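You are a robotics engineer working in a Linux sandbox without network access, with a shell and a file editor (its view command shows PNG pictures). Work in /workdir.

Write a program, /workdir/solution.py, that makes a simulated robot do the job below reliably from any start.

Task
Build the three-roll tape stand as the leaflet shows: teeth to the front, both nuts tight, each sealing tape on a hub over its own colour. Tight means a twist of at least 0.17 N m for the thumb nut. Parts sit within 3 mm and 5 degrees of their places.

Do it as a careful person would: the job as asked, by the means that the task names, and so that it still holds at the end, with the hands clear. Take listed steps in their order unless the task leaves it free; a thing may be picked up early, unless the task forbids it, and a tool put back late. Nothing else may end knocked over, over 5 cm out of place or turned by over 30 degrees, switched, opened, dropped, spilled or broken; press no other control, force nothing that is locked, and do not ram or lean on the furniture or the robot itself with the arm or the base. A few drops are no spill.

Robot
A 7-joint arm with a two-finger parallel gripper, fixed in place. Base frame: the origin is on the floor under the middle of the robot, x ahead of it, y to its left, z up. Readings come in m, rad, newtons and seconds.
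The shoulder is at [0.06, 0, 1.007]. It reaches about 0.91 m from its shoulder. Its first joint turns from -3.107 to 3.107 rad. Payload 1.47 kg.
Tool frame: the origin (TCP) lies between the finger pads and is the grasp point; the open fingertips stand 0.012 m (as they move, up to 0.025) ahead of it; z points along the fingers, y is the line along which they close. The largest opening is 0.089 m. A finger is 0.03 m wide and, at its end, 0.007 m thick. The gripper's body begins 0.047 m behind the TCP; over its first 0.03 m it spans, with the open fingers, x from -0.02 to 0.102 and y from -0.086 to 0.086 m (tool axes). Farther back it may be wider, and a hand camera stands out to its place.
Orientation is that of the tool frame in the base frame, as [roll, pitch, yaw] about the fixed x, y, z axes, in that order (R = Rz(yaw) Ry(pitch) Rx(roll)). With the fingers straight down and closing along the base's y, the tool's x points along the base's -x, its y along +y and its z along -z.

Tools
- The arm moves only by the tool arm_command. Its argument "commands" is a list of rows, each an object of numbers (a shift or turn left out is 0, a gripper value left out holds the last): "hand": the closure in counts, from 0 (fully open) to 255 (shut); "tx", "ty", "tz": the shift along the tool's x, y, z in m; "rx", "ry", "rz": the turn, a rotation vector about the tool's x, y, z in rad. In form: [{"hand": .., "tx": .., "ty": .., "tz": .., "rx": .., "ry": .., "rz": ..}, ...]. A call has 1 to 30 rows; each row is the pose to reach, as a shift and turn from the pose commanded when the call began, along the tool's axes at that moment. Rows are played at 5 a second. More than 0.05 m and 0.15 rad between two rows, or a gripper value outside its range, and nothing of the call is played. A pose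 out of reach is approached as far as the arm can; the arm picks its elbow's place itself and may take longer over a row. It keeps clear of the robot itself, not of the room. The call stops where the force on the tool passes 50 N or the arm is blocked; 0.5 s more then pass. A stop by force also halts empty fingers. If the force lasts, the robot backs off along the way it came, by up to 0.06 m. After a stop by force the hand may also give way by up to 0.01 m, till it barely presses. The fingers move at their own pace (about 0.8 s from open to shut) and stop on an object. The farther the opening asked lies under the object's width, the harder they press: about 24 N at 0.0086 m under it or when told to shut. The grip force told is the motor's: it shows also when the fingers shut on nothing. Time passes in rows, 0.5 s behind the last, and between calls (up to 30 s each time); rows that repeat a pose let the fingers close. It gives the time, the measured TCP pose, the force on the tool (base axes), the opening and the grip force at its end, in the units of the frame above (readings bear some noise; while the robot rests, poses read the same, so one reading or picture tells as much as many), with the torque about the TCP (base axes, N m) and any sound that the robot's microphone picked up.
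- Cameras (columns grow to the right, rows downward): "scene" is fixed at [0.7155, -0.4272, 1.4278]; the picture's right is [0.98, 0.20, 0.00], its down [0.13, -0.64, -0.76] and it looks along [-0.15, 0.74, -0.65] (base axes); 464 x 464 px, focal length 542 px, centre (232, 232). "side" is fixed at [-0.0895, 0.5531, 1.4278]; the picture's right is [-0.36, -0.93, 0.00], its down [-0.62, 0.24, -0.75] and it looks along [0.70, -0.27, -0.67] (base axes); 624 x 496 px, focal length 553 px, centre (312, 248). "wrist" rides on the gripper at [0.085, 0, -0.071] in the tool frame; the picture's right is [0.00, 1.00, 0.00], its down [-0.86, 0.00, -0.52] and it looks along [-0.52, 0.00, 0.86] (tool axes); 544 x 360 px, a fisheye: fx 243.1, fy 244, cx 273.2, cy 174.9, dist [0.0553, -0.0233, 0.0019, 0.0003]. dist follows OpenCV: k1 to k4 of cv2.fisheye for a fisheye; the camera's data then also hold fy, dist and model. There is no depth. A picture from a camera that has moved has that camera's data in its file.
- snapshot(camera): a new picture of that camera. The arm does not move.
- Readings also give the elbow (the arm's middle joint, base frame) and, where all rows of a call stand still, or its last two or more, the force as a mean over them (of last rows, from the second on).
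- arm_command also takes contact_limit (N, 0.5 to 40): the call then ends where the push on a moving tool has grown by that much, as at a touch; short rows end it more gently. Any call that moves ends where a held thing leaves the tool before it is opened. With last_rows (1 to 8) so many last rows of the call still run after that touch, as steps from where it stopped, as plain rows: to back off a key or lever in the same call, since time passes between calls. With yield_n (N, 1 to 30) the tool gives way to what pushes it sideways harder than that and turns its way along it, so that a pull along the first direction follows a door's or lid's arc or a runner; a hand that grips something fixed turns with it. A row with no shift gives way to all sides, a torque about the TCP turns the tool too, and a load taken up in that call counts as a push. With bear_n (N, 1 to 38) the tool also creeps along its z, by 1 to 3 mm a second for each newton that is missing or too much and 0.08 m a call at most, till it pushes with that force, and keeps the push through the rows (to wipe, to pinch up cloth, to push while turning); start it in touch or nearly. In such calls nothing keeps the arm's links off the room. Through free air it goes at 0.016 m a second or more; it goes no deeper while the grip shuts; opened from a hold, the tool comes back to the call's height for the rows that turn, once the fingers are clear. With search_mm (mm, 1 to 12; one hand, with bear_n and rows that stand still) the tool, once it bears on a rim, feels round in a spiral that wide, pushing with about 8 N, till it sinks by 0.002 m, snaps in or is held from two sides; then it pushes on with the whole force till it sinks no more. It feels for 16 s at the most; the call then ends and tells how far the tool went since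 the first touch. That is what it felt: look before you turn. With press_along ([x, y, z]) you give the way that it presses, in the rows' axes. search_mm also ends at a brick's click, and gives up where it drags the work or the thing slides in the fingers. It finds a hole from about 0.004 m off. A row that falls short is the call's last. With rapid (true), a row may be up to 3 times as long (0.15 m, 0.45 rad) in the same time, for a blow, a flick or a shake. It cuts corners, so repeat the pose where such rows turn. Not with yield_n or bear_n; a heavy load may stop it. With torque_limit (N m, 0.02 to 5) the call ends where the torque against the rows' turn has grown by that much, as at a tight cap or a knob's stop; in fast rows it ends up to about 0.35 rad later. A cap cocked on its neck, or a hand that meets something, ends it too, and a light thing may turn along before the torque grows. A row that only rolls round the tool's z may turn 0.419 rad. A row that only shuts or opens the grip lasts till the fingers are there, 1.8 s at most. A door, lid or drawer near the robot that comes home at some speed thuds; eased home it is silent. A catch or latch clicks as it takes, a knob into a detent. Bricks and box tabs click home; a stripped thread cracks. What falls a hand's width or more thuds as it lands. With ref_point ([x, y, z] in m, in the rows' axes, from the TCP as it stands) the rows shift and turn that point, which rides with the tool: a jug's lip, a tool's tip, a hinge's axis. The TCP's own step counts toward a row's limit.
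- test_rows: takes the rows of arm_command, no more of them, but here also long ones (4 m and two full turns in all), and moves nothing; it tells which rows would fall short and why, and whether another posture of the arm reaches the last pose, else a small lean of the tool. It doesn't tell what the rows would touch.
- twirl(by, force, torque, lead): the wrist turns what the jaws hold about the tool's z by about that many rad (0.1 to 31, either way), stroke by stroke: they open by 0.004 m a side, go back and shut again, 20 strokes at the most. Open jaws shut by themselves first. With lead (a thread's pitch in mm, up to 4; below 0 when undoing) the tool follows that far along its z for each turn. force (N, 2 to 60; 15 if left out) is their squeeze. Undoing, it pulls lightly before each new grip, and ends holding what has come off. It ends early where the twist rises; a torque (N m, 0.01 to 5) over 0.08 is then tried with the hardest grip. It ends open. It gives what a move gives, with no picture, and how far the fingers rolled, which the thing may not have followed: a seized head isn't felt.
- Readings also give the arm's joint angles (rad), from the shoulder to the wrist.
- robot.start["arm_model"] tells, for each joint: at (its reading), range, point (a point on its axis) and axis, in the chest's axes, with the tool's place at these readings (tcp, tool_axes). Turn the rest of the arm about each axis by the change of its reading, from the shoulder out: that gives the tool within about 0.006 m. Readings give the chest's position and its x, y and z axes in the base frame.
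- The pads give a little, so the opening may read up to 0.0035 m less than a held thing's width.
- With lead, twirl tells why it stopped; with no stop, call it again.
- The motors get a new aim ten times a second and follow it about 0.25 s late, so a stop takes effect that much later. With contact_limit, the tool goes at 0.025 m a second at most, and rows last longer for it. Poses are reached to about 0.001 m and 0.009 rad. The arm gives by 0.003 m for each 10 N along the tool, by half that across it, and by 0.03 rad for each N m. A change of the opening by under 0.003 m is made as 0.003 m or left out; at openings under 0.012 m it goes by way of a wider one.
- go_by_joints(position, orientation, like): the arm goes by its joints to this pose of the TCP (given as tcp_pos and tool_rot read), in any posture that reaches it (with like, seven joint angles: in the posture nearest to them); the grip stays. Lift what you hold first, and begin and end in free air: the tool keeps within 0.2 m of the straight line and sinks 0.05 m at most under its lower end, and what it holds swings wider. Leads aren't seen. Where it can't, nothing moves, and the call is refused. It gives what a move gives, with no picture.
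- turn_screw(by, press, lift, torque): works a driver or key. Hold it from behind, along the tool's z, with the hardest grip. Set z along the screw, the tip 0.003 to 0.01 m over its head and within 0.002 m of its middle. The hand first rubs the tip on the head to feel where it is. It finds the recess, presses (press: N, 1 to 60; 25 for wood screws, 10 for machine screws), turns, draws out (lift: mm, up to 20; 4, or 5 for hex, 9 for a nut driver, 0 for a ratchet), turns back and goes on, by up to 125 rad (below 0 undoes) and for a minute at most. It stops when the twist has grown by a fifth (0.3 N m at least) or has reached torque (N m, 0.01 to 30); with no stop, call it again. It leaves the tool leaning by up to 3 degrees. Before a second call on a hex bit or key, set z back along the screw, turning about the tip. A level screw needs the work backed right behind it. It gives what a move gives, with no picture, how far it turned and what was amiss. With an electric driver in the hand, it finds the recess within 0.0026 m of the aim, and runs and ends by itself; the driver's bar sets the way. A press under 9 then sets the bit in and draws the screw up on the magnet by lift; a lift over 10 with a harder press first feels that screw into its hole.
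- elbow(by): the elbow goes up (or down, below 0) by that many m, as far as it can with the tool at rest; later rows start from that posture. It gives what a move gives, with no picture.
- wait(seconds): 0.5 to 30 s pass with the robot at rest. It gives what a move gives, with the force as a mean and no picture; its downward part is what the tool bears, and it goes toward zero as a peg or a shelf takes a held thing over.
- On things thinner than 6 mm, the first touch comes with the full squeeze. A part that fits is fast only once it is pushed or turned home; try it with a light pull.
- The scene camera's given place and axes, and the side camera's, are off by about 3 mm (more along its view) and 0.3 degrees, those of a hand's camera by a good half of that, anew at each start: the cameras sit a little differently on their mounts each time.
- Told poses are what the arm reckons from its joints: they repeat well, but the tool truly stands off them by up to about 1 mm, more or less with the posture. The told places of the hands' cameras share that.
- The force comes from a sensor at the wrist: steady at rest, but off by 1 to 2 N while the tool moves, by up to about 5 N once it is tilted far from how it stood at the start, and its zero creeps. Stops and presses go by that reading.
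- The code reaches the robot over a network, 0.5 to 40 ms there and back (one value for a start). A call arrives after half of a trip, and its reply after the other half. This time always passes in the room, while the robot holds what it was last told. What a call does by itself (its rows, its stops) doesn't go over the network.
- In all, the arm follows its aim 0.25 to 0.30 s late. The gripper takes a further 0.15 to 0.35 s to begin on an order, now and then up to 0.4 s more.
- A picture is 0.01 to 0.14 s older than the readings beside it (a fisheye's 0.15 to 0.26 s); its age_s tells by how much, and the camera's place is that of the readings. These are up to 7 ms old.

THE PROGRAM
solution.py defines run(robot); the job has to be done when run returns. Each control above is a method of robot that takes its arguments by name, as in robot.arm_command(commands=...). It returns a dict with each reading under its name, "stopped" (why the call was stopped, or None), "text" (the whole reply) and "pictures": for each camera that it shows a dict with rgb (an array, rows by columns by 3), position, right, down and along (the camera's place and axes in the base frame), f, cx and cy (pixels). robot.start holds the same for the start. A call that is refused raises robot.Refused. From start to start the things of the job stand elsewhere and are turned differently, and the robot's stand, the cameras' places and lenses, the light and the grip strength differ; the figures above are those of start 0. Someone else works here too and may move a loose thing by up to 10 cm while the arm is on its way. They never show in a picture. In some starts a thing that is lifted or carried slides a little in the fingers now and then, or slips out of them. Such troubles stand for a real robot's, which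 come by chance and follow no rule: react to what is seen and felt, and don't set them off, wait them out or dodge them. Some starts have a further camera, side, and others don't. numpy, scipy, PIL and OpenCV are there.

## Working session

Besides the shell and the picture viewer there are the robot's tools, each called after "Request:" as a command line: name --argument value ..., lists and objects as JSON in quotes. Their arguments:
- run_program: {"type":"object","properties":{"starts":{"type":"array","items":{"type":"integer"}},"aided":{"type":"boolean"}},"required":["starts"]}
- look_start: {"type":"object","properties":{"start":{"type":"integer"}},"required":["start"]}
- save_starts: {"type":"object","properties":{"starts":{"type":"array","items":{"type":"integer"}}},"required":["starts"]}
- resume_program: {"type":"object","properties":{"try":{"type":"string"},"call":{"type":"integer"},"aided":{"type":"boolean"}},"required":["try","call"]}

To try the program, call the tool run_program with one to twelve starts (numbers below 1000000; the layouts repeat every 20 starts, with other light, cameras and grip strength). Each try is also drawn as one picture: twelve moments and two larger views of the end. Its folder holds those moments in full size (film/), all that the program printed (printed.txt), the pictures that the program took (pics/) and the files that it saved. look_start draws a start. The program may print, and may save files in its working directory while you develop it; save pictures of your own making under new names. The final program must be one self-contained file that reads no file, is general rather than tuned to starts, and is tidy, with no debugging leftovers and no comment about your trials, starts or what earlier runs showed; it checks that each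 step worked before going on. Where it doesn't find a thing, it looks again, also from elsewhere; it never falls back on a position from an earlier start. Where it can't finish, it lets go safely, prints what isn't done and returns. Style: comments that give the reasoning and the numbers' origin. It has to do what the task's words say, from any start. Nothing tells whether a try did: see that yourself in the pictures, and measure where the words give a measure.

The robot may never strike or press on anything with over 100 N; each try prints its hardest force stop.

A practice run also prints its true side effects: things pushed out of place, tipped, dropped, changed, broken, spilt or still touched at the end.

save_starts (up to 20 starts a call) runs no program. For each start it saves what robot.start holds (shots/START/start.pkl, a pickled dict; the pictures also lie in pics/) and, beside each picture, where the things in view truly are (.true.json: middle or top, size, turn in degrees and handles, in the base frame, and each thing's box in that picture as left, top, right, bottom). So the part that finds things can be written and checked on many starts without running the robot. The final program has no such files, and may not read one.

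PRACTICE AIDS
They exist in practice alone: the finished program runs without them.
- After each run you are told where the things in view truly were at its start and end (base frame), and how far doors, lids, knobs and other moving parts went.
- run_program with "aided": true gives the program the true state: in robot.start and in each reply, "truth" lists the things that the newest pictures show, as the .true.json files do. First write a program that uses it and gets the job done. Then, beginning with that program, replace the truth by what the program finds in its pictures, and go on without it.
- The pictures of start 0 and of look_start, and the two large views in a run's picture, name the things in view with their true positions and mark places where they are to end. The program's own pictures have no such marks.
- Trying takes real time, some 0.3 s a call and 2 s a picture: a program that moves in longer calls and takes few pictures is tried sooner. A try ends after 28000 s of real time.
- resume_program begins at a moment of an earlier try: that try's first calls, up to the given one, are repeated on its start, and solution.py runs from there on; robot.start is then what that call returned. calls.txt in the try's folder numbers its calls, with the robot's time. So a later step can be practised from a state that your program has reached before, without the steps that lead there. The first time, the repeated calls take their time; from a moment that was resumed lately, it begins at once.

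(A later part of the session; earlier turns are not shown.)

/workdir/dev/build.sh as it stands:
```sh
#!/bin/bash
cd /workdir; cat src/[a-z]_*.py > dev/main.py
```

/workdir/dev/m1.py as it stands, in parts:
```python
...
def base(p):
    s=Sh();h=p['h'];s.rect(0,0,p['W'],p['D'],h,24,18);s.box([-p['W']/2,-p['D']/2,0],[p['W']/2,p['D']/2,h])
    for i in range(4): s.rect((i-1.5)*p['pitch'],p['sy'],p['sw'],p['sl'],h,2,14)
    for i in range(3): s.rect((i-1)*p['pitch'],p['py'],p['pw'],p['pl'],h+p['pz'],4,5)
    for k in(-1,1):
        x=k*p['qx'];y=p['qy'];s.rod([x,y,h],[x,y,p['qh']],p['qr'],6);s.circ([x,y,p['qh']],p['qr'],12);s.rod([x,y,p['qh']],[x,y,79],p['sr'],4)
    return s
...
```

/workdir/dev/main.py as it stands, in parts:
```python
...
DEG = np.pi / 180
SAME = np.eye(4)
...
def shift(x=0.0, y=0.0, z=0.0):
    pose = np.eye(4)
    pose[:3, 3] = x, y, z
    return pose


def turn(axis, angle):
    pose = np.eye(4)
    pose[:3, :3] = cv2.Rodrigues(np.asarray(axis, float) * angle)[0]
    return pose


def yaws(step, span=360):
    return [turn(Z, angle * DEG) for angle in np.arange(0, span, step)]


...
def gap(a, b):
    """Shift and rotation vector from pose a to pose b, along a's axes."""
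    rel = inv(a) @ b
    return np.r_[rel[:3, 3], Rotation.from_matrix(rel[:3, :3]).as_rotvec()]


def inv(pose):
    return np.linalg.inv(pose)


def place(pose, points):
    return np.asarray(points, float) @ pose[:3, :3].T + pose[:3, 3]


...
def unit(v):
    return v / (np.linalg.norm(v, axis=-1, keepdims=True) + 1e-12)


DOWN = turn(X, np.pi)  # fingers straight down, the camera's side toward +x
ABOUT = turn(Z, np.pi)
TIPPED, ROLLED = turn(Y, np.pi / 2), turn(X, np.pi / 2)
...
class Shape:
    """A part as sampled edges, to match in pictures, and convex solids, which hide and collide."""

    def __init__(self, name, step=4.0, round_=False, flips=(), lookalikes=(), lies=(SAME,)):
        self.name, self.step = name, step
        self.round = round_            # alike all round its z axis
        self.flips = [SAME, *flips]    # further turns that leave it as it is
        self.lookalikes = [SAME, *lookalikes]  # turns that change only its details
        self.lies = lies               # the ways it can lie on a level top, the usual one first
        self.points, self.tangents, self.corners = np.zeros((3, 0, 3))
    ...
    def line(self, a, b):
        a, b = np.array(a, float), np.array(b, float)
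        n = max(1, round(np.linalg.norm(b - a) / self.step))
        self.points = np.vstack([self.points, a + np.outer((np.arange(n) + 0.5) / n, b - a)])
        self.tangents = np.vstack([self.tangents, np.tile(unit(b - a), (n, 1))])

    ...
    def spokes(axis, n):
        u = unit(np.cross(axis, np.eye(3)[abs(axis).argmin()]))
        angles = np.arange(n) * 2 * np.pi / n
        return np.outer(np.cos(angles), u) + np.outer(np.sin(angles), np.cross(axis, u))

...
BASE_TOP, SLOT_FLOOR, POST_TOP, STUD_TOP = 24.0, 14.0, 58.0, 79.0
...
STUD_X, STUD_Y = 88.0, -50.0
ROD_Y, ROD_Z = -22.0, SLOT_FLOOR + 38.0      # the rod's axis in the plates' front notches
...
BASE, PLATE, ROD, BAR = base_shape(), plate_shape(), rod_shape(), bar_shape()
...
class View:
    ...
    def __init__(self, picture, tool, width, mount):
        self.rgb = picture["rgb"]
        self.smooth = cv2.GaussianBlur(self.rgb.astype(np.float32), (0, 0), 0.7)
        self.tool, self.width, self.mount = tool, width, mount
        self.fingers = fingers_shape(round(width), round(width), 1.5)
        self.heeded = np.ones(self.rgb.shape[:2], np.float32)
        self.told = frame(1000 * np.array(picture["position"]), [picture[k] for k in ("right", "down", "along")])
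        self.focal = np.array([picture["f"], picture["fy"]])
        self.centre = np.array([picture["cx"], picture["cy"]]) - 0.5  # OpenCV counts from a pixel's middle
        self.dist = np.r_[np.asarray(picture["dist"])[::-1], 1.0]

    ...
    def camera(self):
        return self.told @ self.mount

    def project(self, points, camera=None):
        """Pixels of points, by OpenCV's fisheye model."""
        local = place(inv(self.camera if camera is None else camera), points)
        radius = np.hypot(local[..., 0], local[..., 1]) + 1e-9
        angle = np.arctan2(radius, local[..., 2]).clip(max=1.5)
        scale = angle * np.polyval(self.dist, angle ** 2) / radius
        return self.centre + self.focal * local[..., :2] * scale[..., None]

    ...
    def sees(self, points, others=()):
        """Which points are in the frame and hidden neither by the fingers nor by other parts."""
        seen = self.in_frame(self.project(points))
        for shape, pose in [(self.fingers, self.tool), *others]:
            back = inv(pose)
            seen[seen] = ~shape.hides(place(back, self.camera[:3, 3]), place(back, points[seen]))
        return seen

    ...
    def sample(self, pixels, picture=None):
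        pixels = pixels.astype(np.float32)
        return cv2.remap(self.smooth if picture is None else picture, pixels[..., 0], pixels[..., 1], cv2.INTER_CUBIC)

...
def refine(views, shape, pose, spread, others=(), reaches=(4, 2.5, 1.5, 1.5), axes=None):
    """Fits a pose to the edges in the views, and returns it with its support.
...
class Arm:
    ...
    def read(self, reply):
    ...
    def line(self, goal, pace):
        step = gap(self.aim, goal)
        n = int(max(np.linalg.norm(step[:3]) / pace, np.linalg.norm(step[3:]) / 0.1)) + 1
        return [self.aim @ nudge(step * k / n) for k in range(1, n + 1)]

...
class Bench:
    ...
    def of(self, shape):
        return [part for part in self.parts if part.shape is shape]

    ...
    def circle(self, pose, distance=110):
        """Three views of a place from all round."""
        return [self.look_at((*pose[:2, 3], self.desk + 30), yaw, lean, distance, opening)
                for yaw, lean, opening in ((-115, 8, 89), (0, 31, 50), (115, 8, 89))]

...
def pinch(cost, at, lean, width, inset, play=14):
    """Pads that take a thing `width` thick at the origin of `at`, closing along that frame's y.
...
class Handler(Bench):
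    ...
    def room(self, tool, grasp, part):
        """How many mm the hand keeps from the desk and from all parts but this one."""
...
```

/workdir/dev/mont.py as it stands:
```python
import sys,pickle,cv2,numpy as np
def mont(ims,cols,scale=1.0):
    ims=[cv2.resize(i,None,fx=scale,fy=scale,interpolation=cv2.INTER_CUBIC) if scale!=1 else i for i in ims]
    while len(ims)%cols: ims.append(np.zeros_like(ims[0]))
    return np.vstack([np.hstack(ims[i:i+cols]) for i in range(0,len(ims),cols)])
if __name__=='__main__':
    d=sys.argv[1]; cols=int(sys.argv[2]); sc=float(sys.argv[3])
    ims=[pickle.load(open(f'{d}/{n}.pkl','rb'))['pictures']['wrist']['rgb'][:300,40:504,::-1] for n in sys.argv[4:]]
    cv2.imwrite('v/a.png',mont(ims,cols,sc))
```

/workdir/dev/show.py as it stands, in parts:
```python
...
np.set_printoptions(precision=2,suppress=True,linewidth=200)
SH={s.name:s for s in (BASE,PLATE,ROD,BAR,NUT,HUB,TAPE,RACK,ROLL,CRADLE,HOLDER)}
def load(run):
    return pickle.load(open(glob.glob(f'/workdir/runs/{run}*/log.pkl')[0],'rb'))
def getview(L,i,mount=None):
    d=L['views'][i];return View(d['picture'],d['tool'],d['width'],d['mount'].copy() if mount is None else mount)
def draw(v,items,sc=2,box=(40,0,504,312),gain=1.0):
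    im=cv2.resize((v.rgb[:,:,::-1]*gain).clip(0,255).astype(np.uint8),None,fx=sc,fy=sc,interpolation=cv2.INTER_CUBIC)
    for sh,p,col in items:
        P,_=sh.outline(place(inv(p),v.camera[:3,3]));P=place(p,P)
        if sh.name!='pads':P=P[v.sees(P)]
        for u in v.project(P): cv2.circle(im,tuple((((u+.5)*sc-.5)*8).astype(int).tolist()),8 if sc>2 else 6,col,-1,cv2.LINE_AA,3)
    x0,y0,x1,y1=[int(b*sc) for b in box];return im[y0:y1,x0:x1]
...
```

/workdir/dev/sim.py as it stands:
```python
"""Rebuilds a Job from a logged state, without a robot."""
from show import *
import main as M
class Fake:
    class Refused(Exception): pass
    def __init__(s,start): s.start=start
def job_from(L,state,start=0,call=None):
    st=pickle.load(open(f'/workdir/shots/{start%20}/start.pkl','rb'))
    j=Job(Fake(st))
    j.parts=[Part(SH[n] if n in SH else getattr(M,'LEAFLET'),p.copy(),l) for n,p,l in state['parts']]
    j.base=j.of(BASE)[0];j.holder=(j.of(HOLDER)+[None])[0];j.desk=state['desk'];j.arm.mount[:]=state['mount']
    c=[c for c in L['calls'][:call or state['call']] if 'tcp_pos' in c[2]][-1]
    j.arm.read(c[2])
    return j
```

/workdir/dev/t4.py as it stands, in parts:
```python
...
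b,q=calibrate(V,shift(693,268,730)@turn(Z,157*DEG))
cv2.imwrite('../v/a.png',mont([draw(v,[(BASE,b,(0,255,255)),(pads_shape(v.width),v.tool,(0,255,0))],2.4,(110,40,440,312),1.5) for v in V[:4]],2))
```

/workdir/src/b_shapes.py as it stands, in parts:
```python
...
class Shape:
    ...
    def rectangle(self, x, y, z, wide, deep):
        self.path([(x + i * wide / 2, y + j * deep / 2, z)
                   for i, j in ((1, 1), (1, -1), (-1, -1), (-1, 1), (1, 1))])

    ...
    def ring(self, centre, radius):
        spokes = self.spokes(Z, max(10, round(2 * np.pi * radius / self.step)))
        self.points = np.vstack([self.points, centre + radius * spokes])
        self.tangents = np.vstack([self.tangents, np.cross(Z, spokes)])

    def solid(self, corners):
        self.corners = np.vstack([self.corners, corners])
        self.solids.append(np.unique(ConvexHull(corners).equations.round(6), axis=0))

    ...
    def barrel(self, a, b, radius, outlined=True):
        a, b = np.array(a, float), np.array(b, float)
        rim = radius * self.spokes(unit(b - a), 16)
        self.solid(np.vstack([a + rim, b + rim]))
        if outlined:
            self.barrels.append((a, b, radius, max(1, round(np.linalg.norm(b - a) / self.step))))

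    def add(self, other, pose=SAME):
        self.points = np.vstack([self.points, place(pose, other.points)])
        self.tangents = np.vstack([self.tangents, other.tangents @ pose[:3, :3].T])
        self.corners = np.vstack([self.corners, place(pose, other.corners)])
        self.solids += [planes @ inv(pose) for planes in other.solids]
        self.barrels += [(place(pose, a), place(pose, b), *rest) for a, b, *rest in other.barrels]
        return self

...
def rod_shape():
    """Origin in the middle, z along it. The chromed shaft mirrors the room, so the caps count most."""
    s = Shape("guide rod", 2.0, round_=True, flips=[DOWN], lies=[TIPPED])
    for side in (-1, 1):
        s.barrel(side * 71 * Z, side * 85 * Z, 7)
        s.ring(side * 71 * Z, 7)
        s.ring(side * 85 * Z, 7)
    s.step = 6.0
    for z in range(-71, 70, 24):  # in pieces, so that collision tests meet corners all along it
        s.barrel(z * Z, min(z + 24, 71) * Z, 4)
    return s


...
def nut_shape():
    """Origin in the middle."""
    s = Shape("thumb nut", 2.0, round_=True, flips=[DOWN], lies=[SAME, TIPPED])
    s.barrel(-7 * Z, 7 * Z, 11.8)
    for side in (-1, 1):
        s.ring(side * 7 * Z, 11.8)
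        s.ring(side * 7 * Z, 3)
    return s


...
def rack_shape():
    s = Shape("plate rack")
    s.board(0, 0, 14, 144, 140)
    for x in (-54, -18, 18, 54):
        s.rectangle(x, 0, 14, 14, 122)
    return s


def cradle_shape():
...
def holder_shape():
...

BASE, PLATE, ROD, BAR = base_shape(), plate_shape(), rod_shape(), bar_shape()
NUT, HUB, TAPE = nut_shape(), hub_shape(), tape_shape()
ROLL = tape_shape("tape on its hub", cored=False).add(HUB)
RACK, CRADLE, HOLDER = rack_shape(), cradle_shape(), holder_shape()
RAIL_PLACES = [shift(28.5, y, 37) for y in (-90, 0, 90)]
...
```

View /workdir/v/a.png

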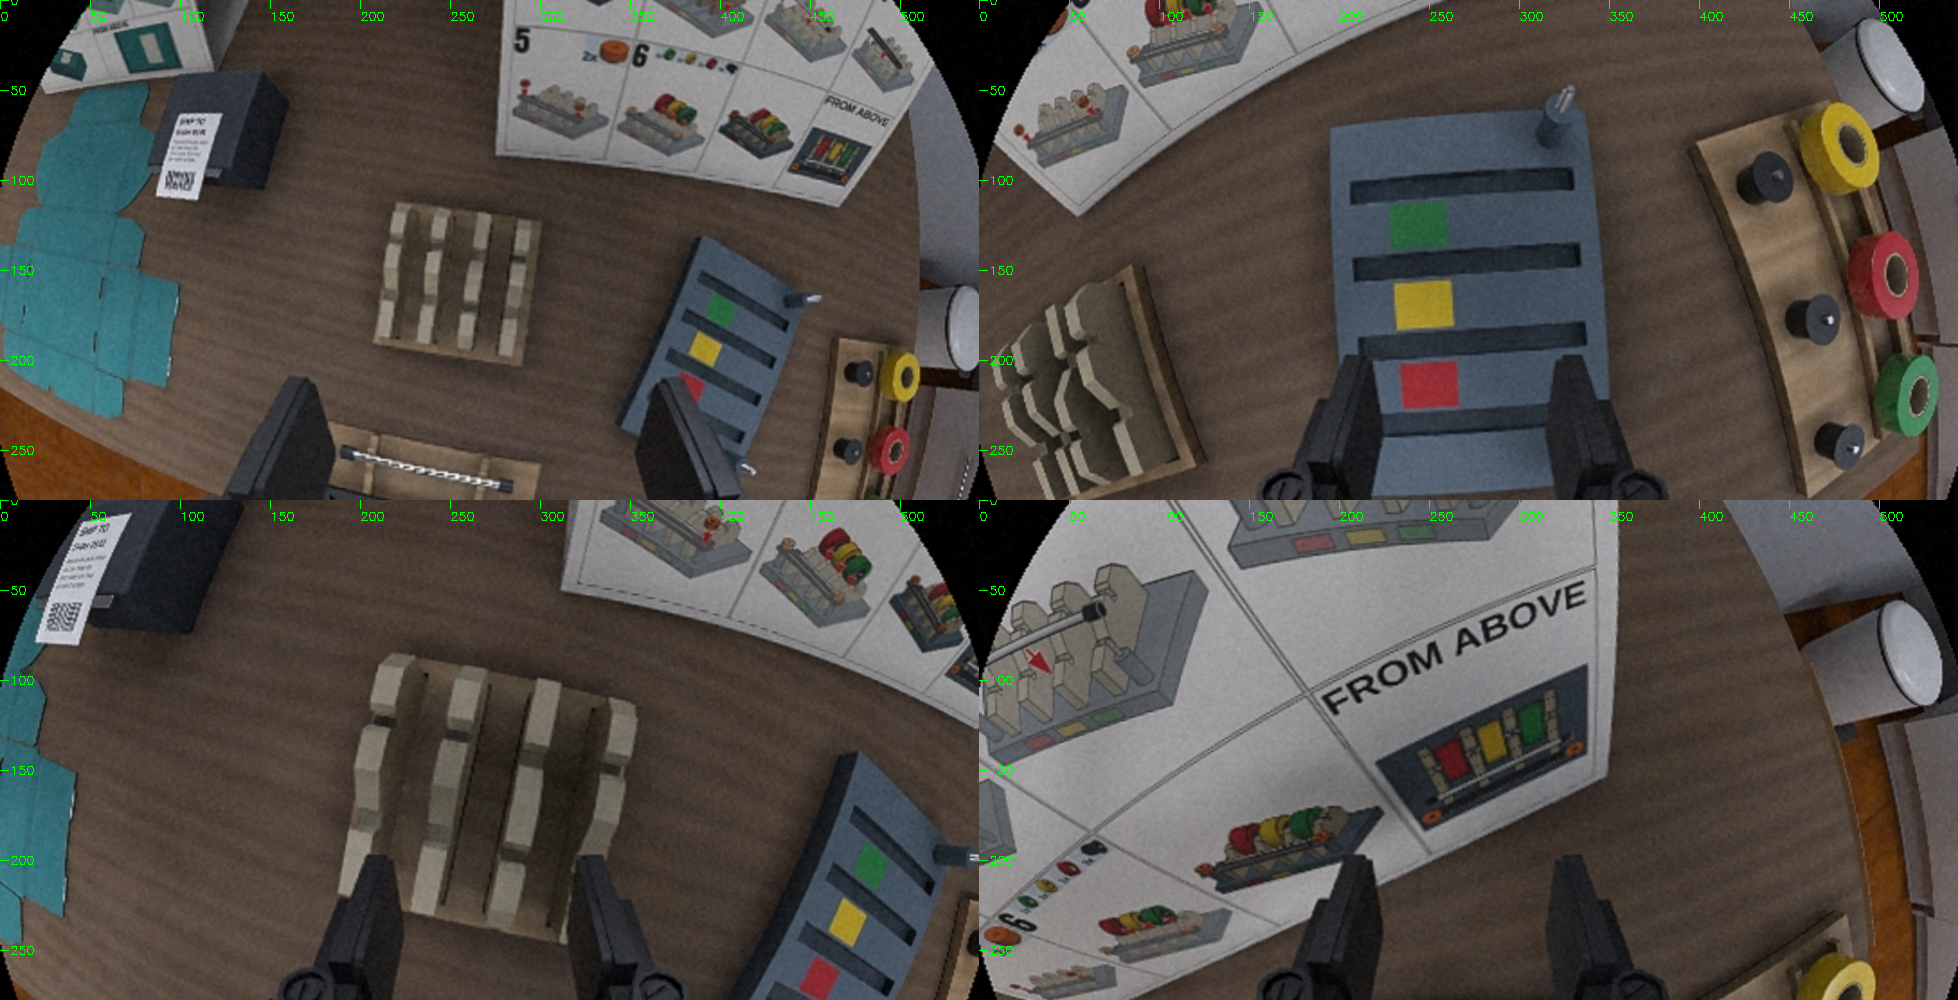

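```bash
cd /workdir/dev && python3 - <<'E'
from show import *
from scipy.optimize import least_squares
L=load('019');mount=L['states'][0]['mount']
def tri(obs):
    r=least_squares(lambda p:np.concatenate([getview(L,i,mount).project(p[None])[0]-u for i,u in obs]),np.array([700,-100,760.]));return r.x,abs(r.fun).max()
a=tri([(1,(275.8,85.8)),(4,(54.8,119.5)),(7,(311.7,50))]);b=tri([(1,(465,114)),(72,(348.5,153))]);c=tri([(72,(183.5,107)),(1,(456.5,51.5))])
print(a,b,c)
a,b,c=a[0],b[0],c[0]
ex=unit(b-a);print(np.linalg.norm(b-a));up=unit((c-a)-ex*((c-a)@ex));print(up,np.degrees(np.arcsin(up[2])))
# rectify
ims=[]
xs,ys=np.meshgrid(np.arange(-20,500,.6),np.arange(340,-20,-.6))
P=a+xs[...,None]*ex+ys[...,None]*up
for i in (1,72):
    v=getview(L,i,mount);ims.append(v.sample(v.project(P),v.rgb)[:,:,::-1].copy())
st=pickle.load(open('../shots/3/start.pkl','rb'))
for cam in ('scene','side'):
    if cam not in st['pictures']: continue
    p=st['pictures'][cam];d=P-1000*np.array(p['position'])
    u=np.dstack([p['cx']+p['f']*(d@p['right'])/(d@p['along']),p['cy']+p['f']*(d@p['down'])/(d@p['along'])]).astype(np.float32)-.5
    ims.append(cv2.remap(p['rgb'],u[...,0],u[...,1],cv2.INTER_CUBIC)[:,:,::-1].copy())
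for im in ims:
    for x in range(0,500,50): cv2.line(im,(int((x+20)/.6),590),(int((x+20)/.6),560),(0,255,0));cv2.putText(im,str(x),(int((x+20)/.6),590),0,.4,(0,255,0))
    for y in range(0,340,50): cv2.line(im,(0,int((340-y)/.6)),(40,int((340-y)/.6)),(0,255,0));cv2.putText(im,str(y),(0,int((340-y)/.6)),0,.4,(0,255,0))
cv2.imwrite('../v/a.png',mont(ims,2))
E
```

```text
(array([667.58,  99.36, 735.15]), np.float64(0.3102568271809787)) (array([ 710.89, -316.15,  738.65]), np.float64(0.544542304443496)) (array([ 770.18, -200.28,  848.43]), np.float64(0.34729850765994286))
417.7770799954886
[0.54 0.06 0.84] 57.32381371331169
```

View /workdir/v/a.png

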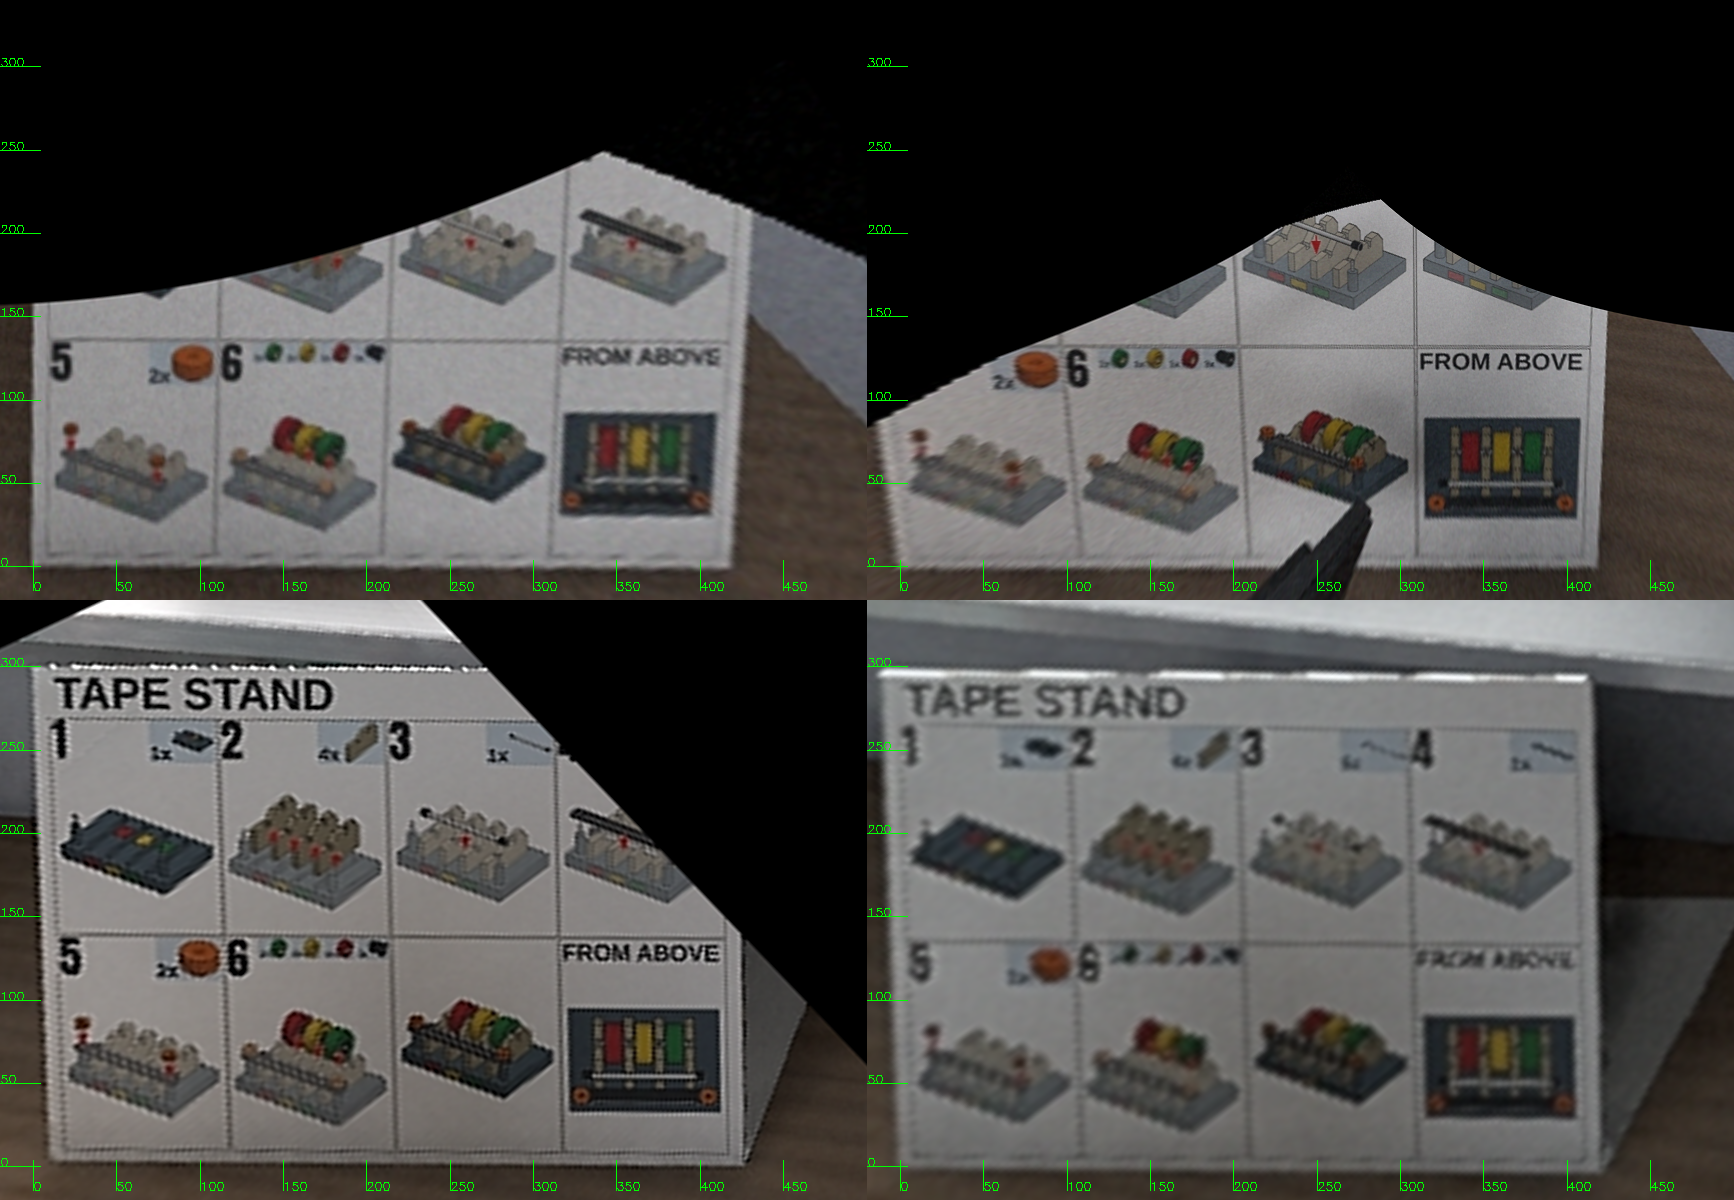

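```bash
cd /workdir/dev && python3 - <<'E'
from show import *
L=load('019')
ims=[]
def truth(L,i,name):
    c=[c for c in L['calls'] if c[0]=='snapshot'][i][2]['truth']
    return [np.array(t['centre'])*1000 for t in c if t['name']==name]
for i,name,box in ((41,'guide rod',(60,110,490,290)),(43,'guide rod',(60,110,490,290)),(57,'thumb nut',(200,160,343,280)),(58,'thumb nut',(200,160,343,280)),(61,'thumb nut',(200,130,343,250)),(67,'thumb nut',(200,130,343,250))):
    f=[f for f in L['fits'] if f['views']==[i] and f['shape']==name][-1]
    v=getview(L,i,f['mount']);p=f['after'].copy();q=p.copy();q[:3,3]=min(truth(L,i,name),key=lambda t:np.linalg.norm(t-p[:3,3]))
    sc=2.1 if name=='guide rod' else 3.15
    ims.append(draw(v,[(SH[name],p,(0,255,0)),(SH[name],q,(255,0,255))],sc,box,1.5))
    print(i,(inv(v.tool)@p)[:3,3],(inv(v.tool)@q)[:3,3],f['support'])
a=mont(ims[:2],2);b=mont(ims[2:],4)
w=max(a.shape[1],b.shape[1]);cv2.imwrite('../v/a.png',np.vstack([cv2.copyMakeBorder(x,0,0,0,w-x.shape[1],0) for x in (a,b)]))
print(L['states'][0]['mount'][:3,3],gap(SAME,L['states'][0]['mount'])[3:]*1000)
E
```

```text
41 [-11.8   -0.81  27.14] [-10.88  -0.08  20.89] 0.8358985496706355
43 [-11.94   0.17  27.17] [-10.63   0.31  21.74] 0.7453140394702131
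57 [ 0.47  0.13 21.77] [ 2.7   0.1  18.99] 0.5740163764629864
58 [ 0.28  0.07 21.95] [ 2.2   0.18 18.99] 0.5490251664451351
61 [ 0.   -0.52 73.32] [ 1.32 -0.99 70.88] 0.7877943228810778
67 [-1.19  0.26 72.28] [ 0.36  0.02 68.7 ] 0.7385403092677547
[ 1.91  1.81 -2.72] [-0.06  0.92 -0.4 ]
```

View /workdir/v/a.png

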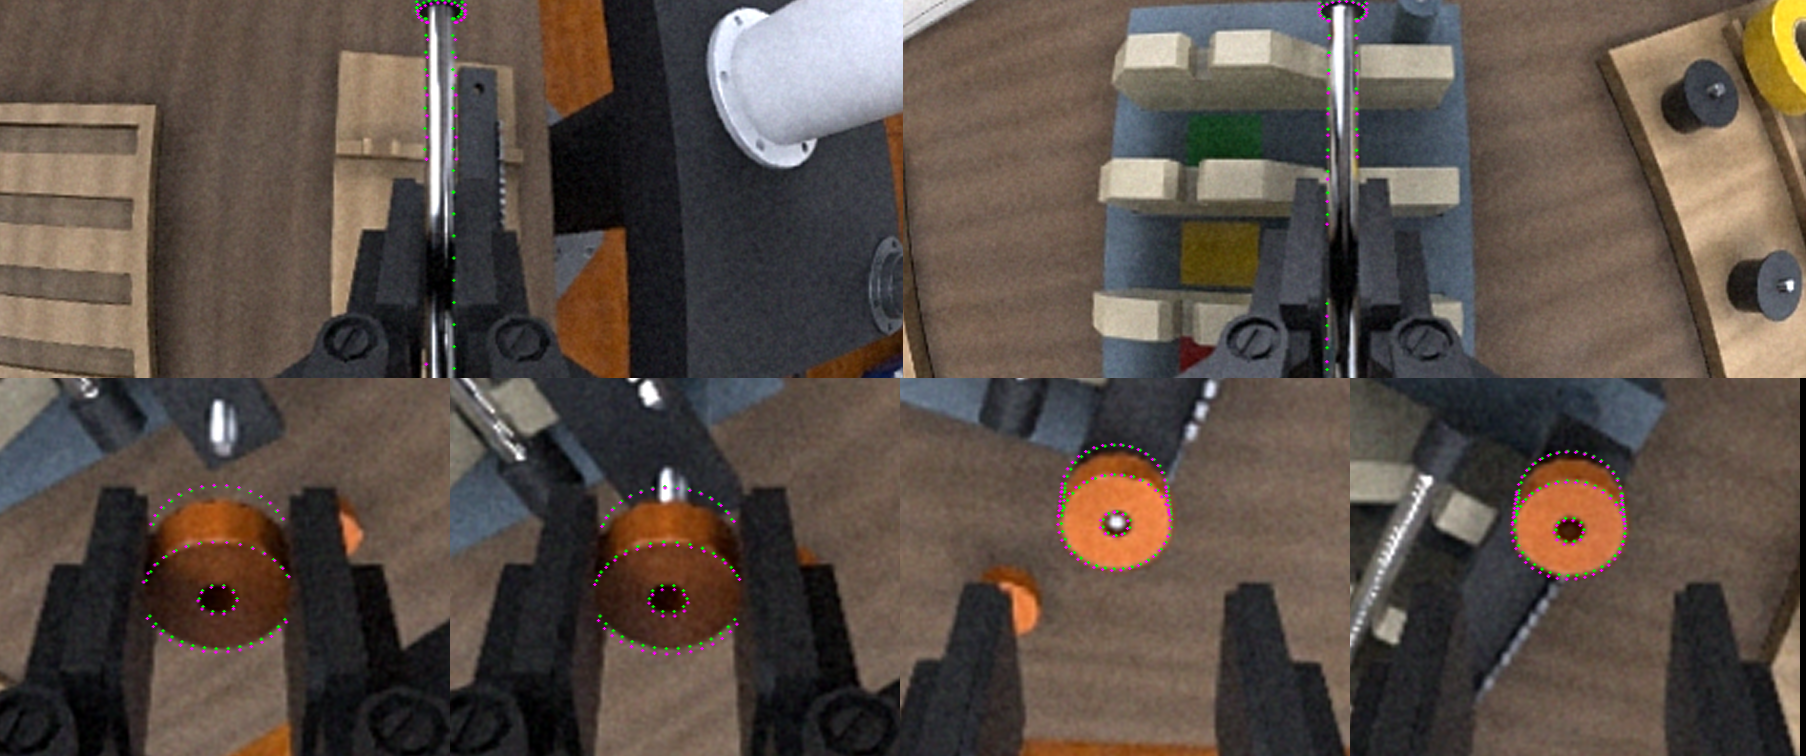

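```bash
cd /workdir/dev && python3 - <<'E'
from show import *
L=load('019');mount=L['states'][0]['mount']
snaps=[c for c in L['calls'] if c[0]=='snapshot']
C=[]
for i,c in enumerate(snaps):
    v=getview(L,i,mount)
    for t in c[2]['truth']:
        if t['name']=='thumb nut':
            p=np.array(t['centre'])*1000;d=p-v.camera[:3,3]
            if v.sees(p[None])[0] and np.linalg.norm(d)<260 and np.linalg.norm(p-v.tool[:3,3])>30: C.append((-unit(d)[2],i,p,np.linalg.norm(d),t['size']))
C.sort(key=lambda c:c[0]);print(C[0][4])
ims=[]
for s,i,p,d,_ in C[:24]:
    v=getview(L,i,mount);ray=unit(p-v.camera[:3,3]);ex=unit(np.cross(ray,Z));ey=np.cross(ex,ray)
    xs,ys=np.meshgrid(np.arange(-22,22,.16),np.arange(20,-24,-.16))
    im=(v.sample(v.project(p+xs[...,None]*ex+ys[...,None]*ey),v.rgb)[:,:,::-1]*1.4).clip(0,255).astype(np.uint8).copy()
    for z,r,col in ((7,11.5,(0,255,0)),(-3,11.5,(255,255,0)),(-7,6,(255,0,255))):
        for q in z*Z+r*Shape.spokes(Z,20):
            k=d/(d+q@ray);cv2.circle(im,(int((q@ex*k+22)/.16),int((20-q@ey*k)/.16)),1,col,-1)
    cv2.putText(im,f'{i} {s:.2f} {d:.0f}',(3,14),0,.5,(255,255,255));ims.append(im)
cv2.imwrite('../v/a.png',mont(ims[:18],6))
E
```

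```text
[0.024, 0.024, 0.014]
```

View /workdir/v/a.png

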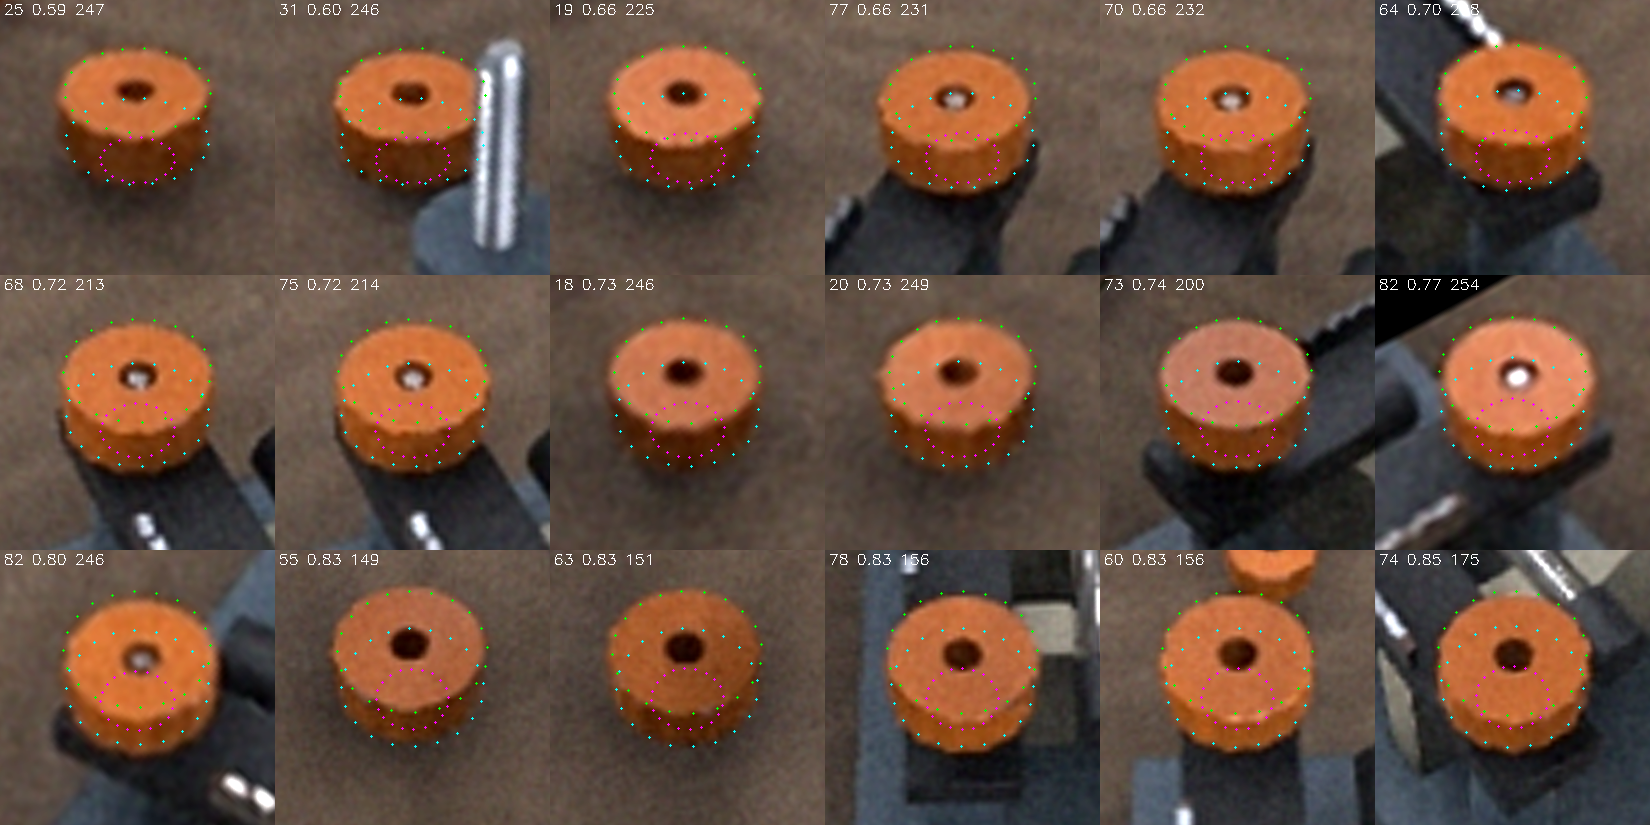

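```bash
cd /workdir/dev && ls ../runs && python3 - <<'E'
from show import *
import os
for r in sorted(glob.glob('../runs/*/log.pkl')):
    try: L=pickle.load(open(r,'rb'))
    except Exception as e: print(r,e);continue
    prev=None;last=None
    for n,c in enumerate(L.get('calls',[])):
        d=c[2]
        if 'tcp_pos' in d: last=d
        if c[0]!='snapshot' or 'truth' not in d or last is None: continue
        T=shift(*1000*np.array(last['tcp_pos']));T[:3,:3]=Rotation.from_euler('xyz',last['tool_rot']).as_matrix()
        if last['grasp_force']<5 or last['width']<.004: prev=None;continue
        t=min([t for t in d['truth'] if 'holder' not in t['name'] and 'base' not in t['name']],key=lambda t:np.linalg.norm(1000*np.array(t['centre'])-T[:3,3])-(5 if t['name']=='sealing tape' and last['width']>.05 else 0),default=None)
        if t is None: continue
        p=place(inv(T),1000*np.array(t['centre']))
        if prev is not None and prev[0]==t['name'] and 2.2<np.linalg.norm(p-prev[1])<30:
            print(r.split('/')[2],n,t['name'],'from',prev[1].round(0),'slid',(p-prev[1]).round(1),'gravity before',-prev[2].round(2),'after',-T[2,:3].round(2),'tilt',prev[3],t['tilt'])
        prev=(t['name'],p,T[2,:3],t['tilt'])
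E
```

```text
002_start3
003_start3
004_start3
005_start3
006_start3
007_start13
007_start18
007_start4
007_start9
008_start8
009_start13
009_start16
009_start18
009_start6
010_start6
011_start6
012_start6
013_start6
014_start6
015_start13
015_start3
015_start8
016_start0
016_start1
016_start10
016_start2
016_start4
016_start5
016_start7
016_start9
017_start20
017_start24
017_start29
017_start30
017_start31
017_start33
017_start38
017_start39
018_start23
019_start23Traceback (most recent call last):
  File "<stdin>", line 7, in <module>
AttributeError: 'list' object has no attribute 'get'
```

```bash
cd /workdir/dev && python3 - <<'E'
from show import *
import os
for r in sorted(glob.glob('../runs/01[5-9]*/log.pkl')):
    L=pickle.load(open(r,'rb'))
    if not isinstance(L,dict): continue
    prev=None;last=None
    for n,c in enumerate(L.get('calls',[])):
        d=c[2]
        if 'tcp_pos' in d: last=d
        if c[0]!='snapshot' or 'truth' not in d or last is None: continue
        T=shift(*1000*np.array(last['tcp_pos']));T[:3,:3]=Rotation.from_euler('xyz',last['tool_rot']).as_matrix()
        if last['grasp_force']<5 or last['width']<.004: prev=None;continue
        t=min([t for t in d['truth'] if 'holder' not in t['name'] and 'base' not in t['name']],key=lambda t:np.linalg.norm(1000*np.array(t['centre'])-T[:3,3])-(5 if t['name']=='sealing tape' and last['width']>.05 else 0),default=None)
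        if t is None: continue
        p=place(inv(T),1000*np.array(t['centre']))
        if prev is not None and prev[0]==t['name'] and 2.2<np.linalg.norm(p-prev[1])<30:
            print(r.split('/')[2],n,t['name'],'from',prev[1].round(0),'slid',(p-prev[1]).round(1),'g before',-prev[2].round(2),'after',-T[2,:3].round(2),'tilt',prev[3],t['tilt'])
        prev=(t['name'],p,T[2,:3],t['tilt'])
    print(r,len(L['views']),len(L.get('calls',[])),[ (d['shape'] if isinstance(d,dict) and 'shape' in d else d[0] if not isinstance(d,dict) else list(d)) for d in L.get('drops',[])])
E
```

```text
../runs/015_start13/log.pkl 60 336 []
../runs/015_start3/log.pkl 90 474 []
015_start8 112 cheek plate from [ 3. -0. 24.] slid [-0.6  0.4  7. ] g before [-0. -0.  1.] after [ 0. -0.  1.] tilt 0 0
../runs/015_start8/log.pkl 32 170 []
../runs/016_start0/log.pkl 90 445 []
../runs/016_start1/log.pkl 90 444 []
../runs/016_start10/log.pkl 36 180 []
../runs/016_start2/log.pkl 87 425 [['name', 'views', 'truth', 'at', 'parts']]
../runs/016_start4/log.pkl 82 417 [['name', 'views', 'truth', 'at', 'parts'], ['name', 'views', 'truth', 'at', 'parts']]
016_start5 119 cheek plate from [-3.  0. 25.] slid [-2.4 -0.8  6.6] g before [-0.    0.01  1.  ] after [-0.    0.01  1.  ] tilt 0 0
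../runs/016_start5/log.pkl 90 433 [['name', 'views', 'truth', 'at', 'parts'], ['name', 'views', 'truth', 'at', 'parts']]
016_start7 34 cheek plate from [ 2.  0. 25.] slid [-0.1 -0.8  4.5] g before [-0.  0.  1.] after [ 0. -0.  1.] tilt 1 0
016_start7 304 sealing tape from [-2.  0. 23.] slid [4.1 0.3 3.6] g before [0.51 0.01 0.86] after [0.5  0.01 0.86] tilt 90 86
../runs/016_start7/log.pkl 88 435 [['name', 'views', 'truth', 'at', 'parts'], ['name', 'views', 'truth', 'at', 'parts']]
../runs/016_start9/log.pkl 92 459 []
../runs/017_start20/log.pkl 3 0 []
../runs/018_start23/log.pkl 10 53 []
../runs/019_start23/log.pkl 86 498 []
```

```bash
cd /workdir/dev && python3 - <<'E'
from sim import *
L=load('019');j=job_from(L,L['states'][4],23)
rod=j.of(ROD)[0];ends=[j.base.pose@shift(0,ROD_Y,ROD_Z)@y@TIPPED for y in yaws(180)]
for lean,inset in ((45,(7.5,7.5)),(45,(6,6)),(45,(9,9)),(45,(4.2,4.2)),(30,(7,8)),(15,(7,4.2)),(0,(15,9)),(0,(15,12))):
  for play in (16,8):
    g=pinch(0,inv(TIPPED),lean,8,inset,play)
    ups=lambda P:[p for p in P if (p@g.pose)[2,2]<-.6 and abs((p@g.pose)[2,1])<.1]
    S=ups([rod.pose@a for a in ROD.symmetries])
    print(lean,inset,play,'start',[round(j.room(p@g.pose,g,rod),1) for p in S],'end',[[round(j.room(shift(z=f)@e@g.pose,g,rod),1) for f in (0,4,9)] for e in ends])
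j=job_from(L,L['states'][6],23);bar=j.of(BAR)[0];e=j.base.pose@shift(0,STUD_Y,POST_TOP)
for lean,inset in ((25,(11,4.8)),(0,(15,2.5)),(0,(15,5)),(0,(15,8)),(45,(2,2)),(45,(7,7))):
  for play in (14,8):
    G=[pinch(0,shift(z=4)@f,lean,20,inset,play) for f in (SAME,ABOUT)]
    print(lean,inset,play,'start',[round(j.room(bar.pose@g.pose,g,bar),1) for g in G],'end',[[round(j.room(shift(z=f)@e@g.pose,g,bar),1) for f in (0,2,6)] for g in G])
E
```

```text
45 (7.5, 7.5) 16 start [np.float64(3.5), np.float64(3.5)] end [[np.float64(-6.0), np.float64(-3.8), np.float64(-0.3)], [np.float64(-3.8), np.float64(-2.5), np.float64(-0.3)]]
45 (7.5, 7.5) 8 start [np.float64(4.8), np.float64(4.8)] end [[np.float64(-4.3), np.float64(-2.1), np.float64(-0.3)], [np.float64(-2.9), np.float64(-0.8), np.float64(-0.3)]]
45 (6, 6) 16 start [np.float64(5.0), np.float64(5.0)] end [[np.float64(-5.0), np.float64(-2.3), np.float64(0.2)], [np.float64(-3.5), np.float64(-2.0), np.float64(0.2)]]
45 (6, 6) 8 start [np.float64(6.9), np.float64(6.9)] end [[np.float64(-3.1), np.float64(-1.6), np.float64(1.2)], [np.float64(-2.2), np.float64(-0.7), np.float64(1.2)]]
45 (9, 9) 16 start [np.float64(2.7), np.float64(2.7)] end [[np.float64(-6.1), np.float64(-5.0), np.float64(-1.8)], [np.float64(-5.3), np.float64(-3.7), np.float64(-1.4)]]
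45 (9, 9) 8 start [np.float64(2.7), np.float64(2.7)] end [[np.float64(-4.8), np.float64(-3.3), np.float64(-1.1)], [np.float64(-3.8), np.float64(-2.3), np.float64(-0.1)]]
45 (4.2, 4.2) 16 start [np.float64(6.8), np.float64(6.8)] end [[np.float64(-3.3), np.float64(-0.5), np.float64(1.9)], [np.float64(-2.5), np.float64(-0.3), np.float64(1.9)]]
45 (4.2, 4.2) 8 start [np.float64(7.4), np.float64(7.4)] end [[np.float64(-2.1), np.float64(-0.5), np.float64(3.0)], [np.float64(-0.7), np.float64(-0.5), np.float64(3.0)]]
30 (7, 8) 16 start [np.float64(4.3), np.float64(4.1)] end [[np.float64(-0.7), np.float64(-5.3), np.float64(-2.6)], [np.float64(-5.9), np.float64(-5.3), np.float64(-2.6)]]
30 (7, 8) 8 start [np.float64(5.0), np.float64(5.0)] end [[np.float64(-0.0), np.float64(-3.7), np.float64(-1.0)], [np.float64(-5.1), np.float64(-3.7), np.float64(-1.0)]]
15 (7, 4.2) 16 start [np.float64(8.6), np.float64(8.5)] end [[np.float64(-6.1), np.float64(-5.7), np.float64(-3.5)], [np.float64(-6.1), np.float64(-5.7), np.float64(-3.5)]]
15 (7, 4.2) 8 start [np.float64(8.6), np.float64(8.5)] end [[np.float64(-5.1), np.float64(-3.9), np.float64(-0.9)], [np.float64(-5.1), np.float64(-3.9), np.float64(-0.9)]]
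0 (15, 9) 16 start [np.float64(6.4), np.float64(6.4)] end [[np.float64(0.0), np.float64(0.0), np.float64(0.0)], [np.float64(0.0), np.float64(0.0), np.float64(0.0)]]
0 (15, 9) 8 start [np.float64(6.4), np.float64(6.4)] end [[np.float64(0.0), np.float64(0.0), np.float64(0.0)], [np.float64(0.0), np.float64(0.0), np.float64(0.0)]]
0 (15, 12) 16 start [np.float64(3.4), np.float64(3.4)] end [[np.float64(0.0), np.float64(0.0), np.float64(0.0)], [np.float64(0.0), np.float64(0.0), np.float64(0.0)]]
0 (15, 12) 8 start [np.float64(3.4), np.float64(3.4)] end [[np.float64(0.0), np.float64(0.0), np.float64(0.0)], [np.float64(0.0), np.float64(0.0), np.float64(0.0)]]
25 (11, 4.8) 14 start [np.float64(0.3), np.float64(0.4)] end [[np.float64(0.3), np.float64(1.1), np.float64(4.0)], [np.float64(0.4), np.float64(1.1), np.float64(4.0)]]
25 (11, 4.8) 8 start [np.float64(3.2), np.float64(3.3)] end [[np.float64(3.2), np.float64(3.5), np.float64(5.6)], [np.float64(3.3), np.float64(3.7), np.float64(5.8)]]
0 (15, 2.5) 14 start [np.float64(1.5), np.float64(1.5)] end [[np.float64(1.5), np.float64(3.5), np.float64(7.5)], [np.float64(1.5), np.float64(3.5), np.float64(7.5)]]
0 (15, 2.5) 8 start [np.float64(1.5), np.float64(1.5)] end [[np.float64(1.5), np.float64(3.5), np.float64(7.5)], [np.float64(1.5), np.float64(3.5), np.float64(7.5)]]
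0 (15, 5) 14 start [np.float64(-0.0), np.float64(-0.0)] end [[np.float64(-0.0), np.float64(1.0), np.float64(5.0)], [np.float64(-0.0), np.float64(1.0), np.float64(5.0)]]
0 (15, 5) 8 start [np.float64(-0.0), np.float64(-0.0)] end [[np.float64(-0.0), np.float64(1.0), np.float64(5.0)], [np.float64(-0.0), np.float64(1.0), np.float64(5.0)]]
0 (15, 8) 14 start [np.float64(-0.0), np.float64(-0.0)] end [[np.float64(-0.0), np.float64(-0.0), np.float64(2.0)], [np.float64(-0.0), np.float64(-0.0), np.float64(2.0)]]
0 (15, 8) 8 start [np.float64(-0.0), np.float64(-0.0)] end [[np.float64(-0.0), np.float64(-0.0), np.float64(2.0)], [np.float64(-0.0), np.float64(-0.0), np.float64(2.0)]]
45 (2, 2) 14 start [np.float64(4.1), np.float64(4.1)] end [[np.float64(4.1), np.float64(5.5), np.float64(8.4)], [np.float64(4.1), np.float64(5.5), np.float64(8.4)]]
45 (2, 2) 8 start [np.float64(4.9), np.float64(4.9)] end [[np.float64(4.9), np.float64(5.7), np.float64(8.4)], [np.float64(4.9), np.float64(5.7), np.float64(8.4)]]
45 (7, 7) 14 start [np.float64(0.3), np.float64(0.3)] end [[np.float64(0.3), np.float64(0.6), np.float64(3.2)], [np.float64(0.3), np.float64(0.6), np.float64(3.2)]]
45 (7, 7) 8 start [np.float64(3.2), np.float64(3.2)] end [[np.float64(3.2), np.float64(3.4), np.float64(4.4)], [np.float64(3.2), np.float64(3.4), np.float64(4.4)]]
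```

```bash
cd /workdir && python3 - <<'E'
import re
def sub(f,a,b):
    s=open(f).read();assert s.count(a)==1,(f,a,s.count(a));open(f,'w').write(s.replace(a,b))
sub('src/b_shapes.py','''    """Origin in the middle."""
    s = Shape("thumb nut", 2.0, round_=True, flips=[DOWN], lies=[SAME, TIPPED])
    s.barrel(-7 * Z, 7 * Z, 11.8)
    for side in (-1, 1):
        s.ring(side * 7 * Z, 11.8)
        s.ring(side * 7 * Z, 3)
    return s
''','''    """Origin in the middle. The knurled wheel stands on a narrow boss."""
    s = Shape("thumb nut", 2.0, round_=True, lookalikes=[shift(z=4) @ DOWN], lies=[SAME, TIPPED, DOWN])
    s.barrel(-3 * Z, 7 * Z, 11.5)
    s.barrel(-7 * Z, -3 * Z, 6, outlined=False)
    for z, radius in ((7, 11.5), (7, 3), (-3, 11.5), (-7, 3)):
        s.ring(z * Z, radius)
    return s
''')
sub('src/b_shapes.py','''The chromed shaft mirrors the room, so the caps count most."""''','''The 8 mm shaft mirrors the room and looks a little thinner."""''')
sub('src/b_shapes.py','min(z + 24, 71) * Z, 4)','min(z + 24, 71) * Z, 3.8)')
sub('src/b_shapes.py','''BASE, PLATE, ROD, BAR = base''','''def leaflet_shape():
    """An A3 board that leans back; origin under the middle of its lower edge, y to the back."""
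    s = Shape("leaflet", 8.0)
    face = Shape("face", 8.0)
    face.rectangle(0, 148.5, 0, 420, 297)
    face.rectangle(152, 61, 0, 92, 60)  # the dark picture "from above"
    for a, b in (((-200, 135), (200, 135)), *(((x, 8), (x, 265)) for x in (-100, 0, 100))):
        face.line((*a, 0), (*b, 0))
    s.add(face, shift(z=3) @ turn(X, 60 * DEG))
    s.solid([(x, y, z) for x in (-210, 210) for y, z in ((0, 0), (0, 3), (148.5, 260), (160, 0))])
    return s


BASE, PLATE, ROD, BAR = base''')
sub('src/b_shapes.py','RACK, CRADLE, HOLDER = rack_shape(), cradle_shape(), holder_shape()','RACK, CRADLE, HOLDER, LEAFLET = rack_shape(), cradle_shape(), holder_shape(), leaflet_shape()')
E
cd dev && ./build.sh 2>/dev/null || sh build.sh; sed -i 's/CRADLE,HOLDER)}/CRADLE,HOLDER,LEAFLET)}/' show.py; python3 - <<'E'
from show import *
L=load('019');mount=L['states'][0]['mount']
a,b=np.array([667.58,99.36,730]),np.array([710.89,-316.15,730]);P=shift(*(a+b)/2)@turn(Z,np.arctan2(*(b-a)[1::-1]))
V=[getview(L,i,mount) for i in (0,1,3,4,5,7,71,72,73)]
p,q=refine(V,LEAFLET,P,(5,5,5,.05,0,.02),reaches=(8,6,4,2.5,1.5,1.5),axes=P)
print(gap(P,p)*[1,1,1,57.3,57.3,57.3],q,L['states'][0]['desk'])
cv2.imwrite('../v/a.png',mont([draw(v,[(LEAFLET,p,(0,255,0))],1.1) for v in (V[0],V[1],V[3],V[6],V[7],V[8])],3))
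E
```

```text
[-0.61 -0.22  2.65 -0.68  0.    0.01] 0.6191296234784645 729.4127165182016
```

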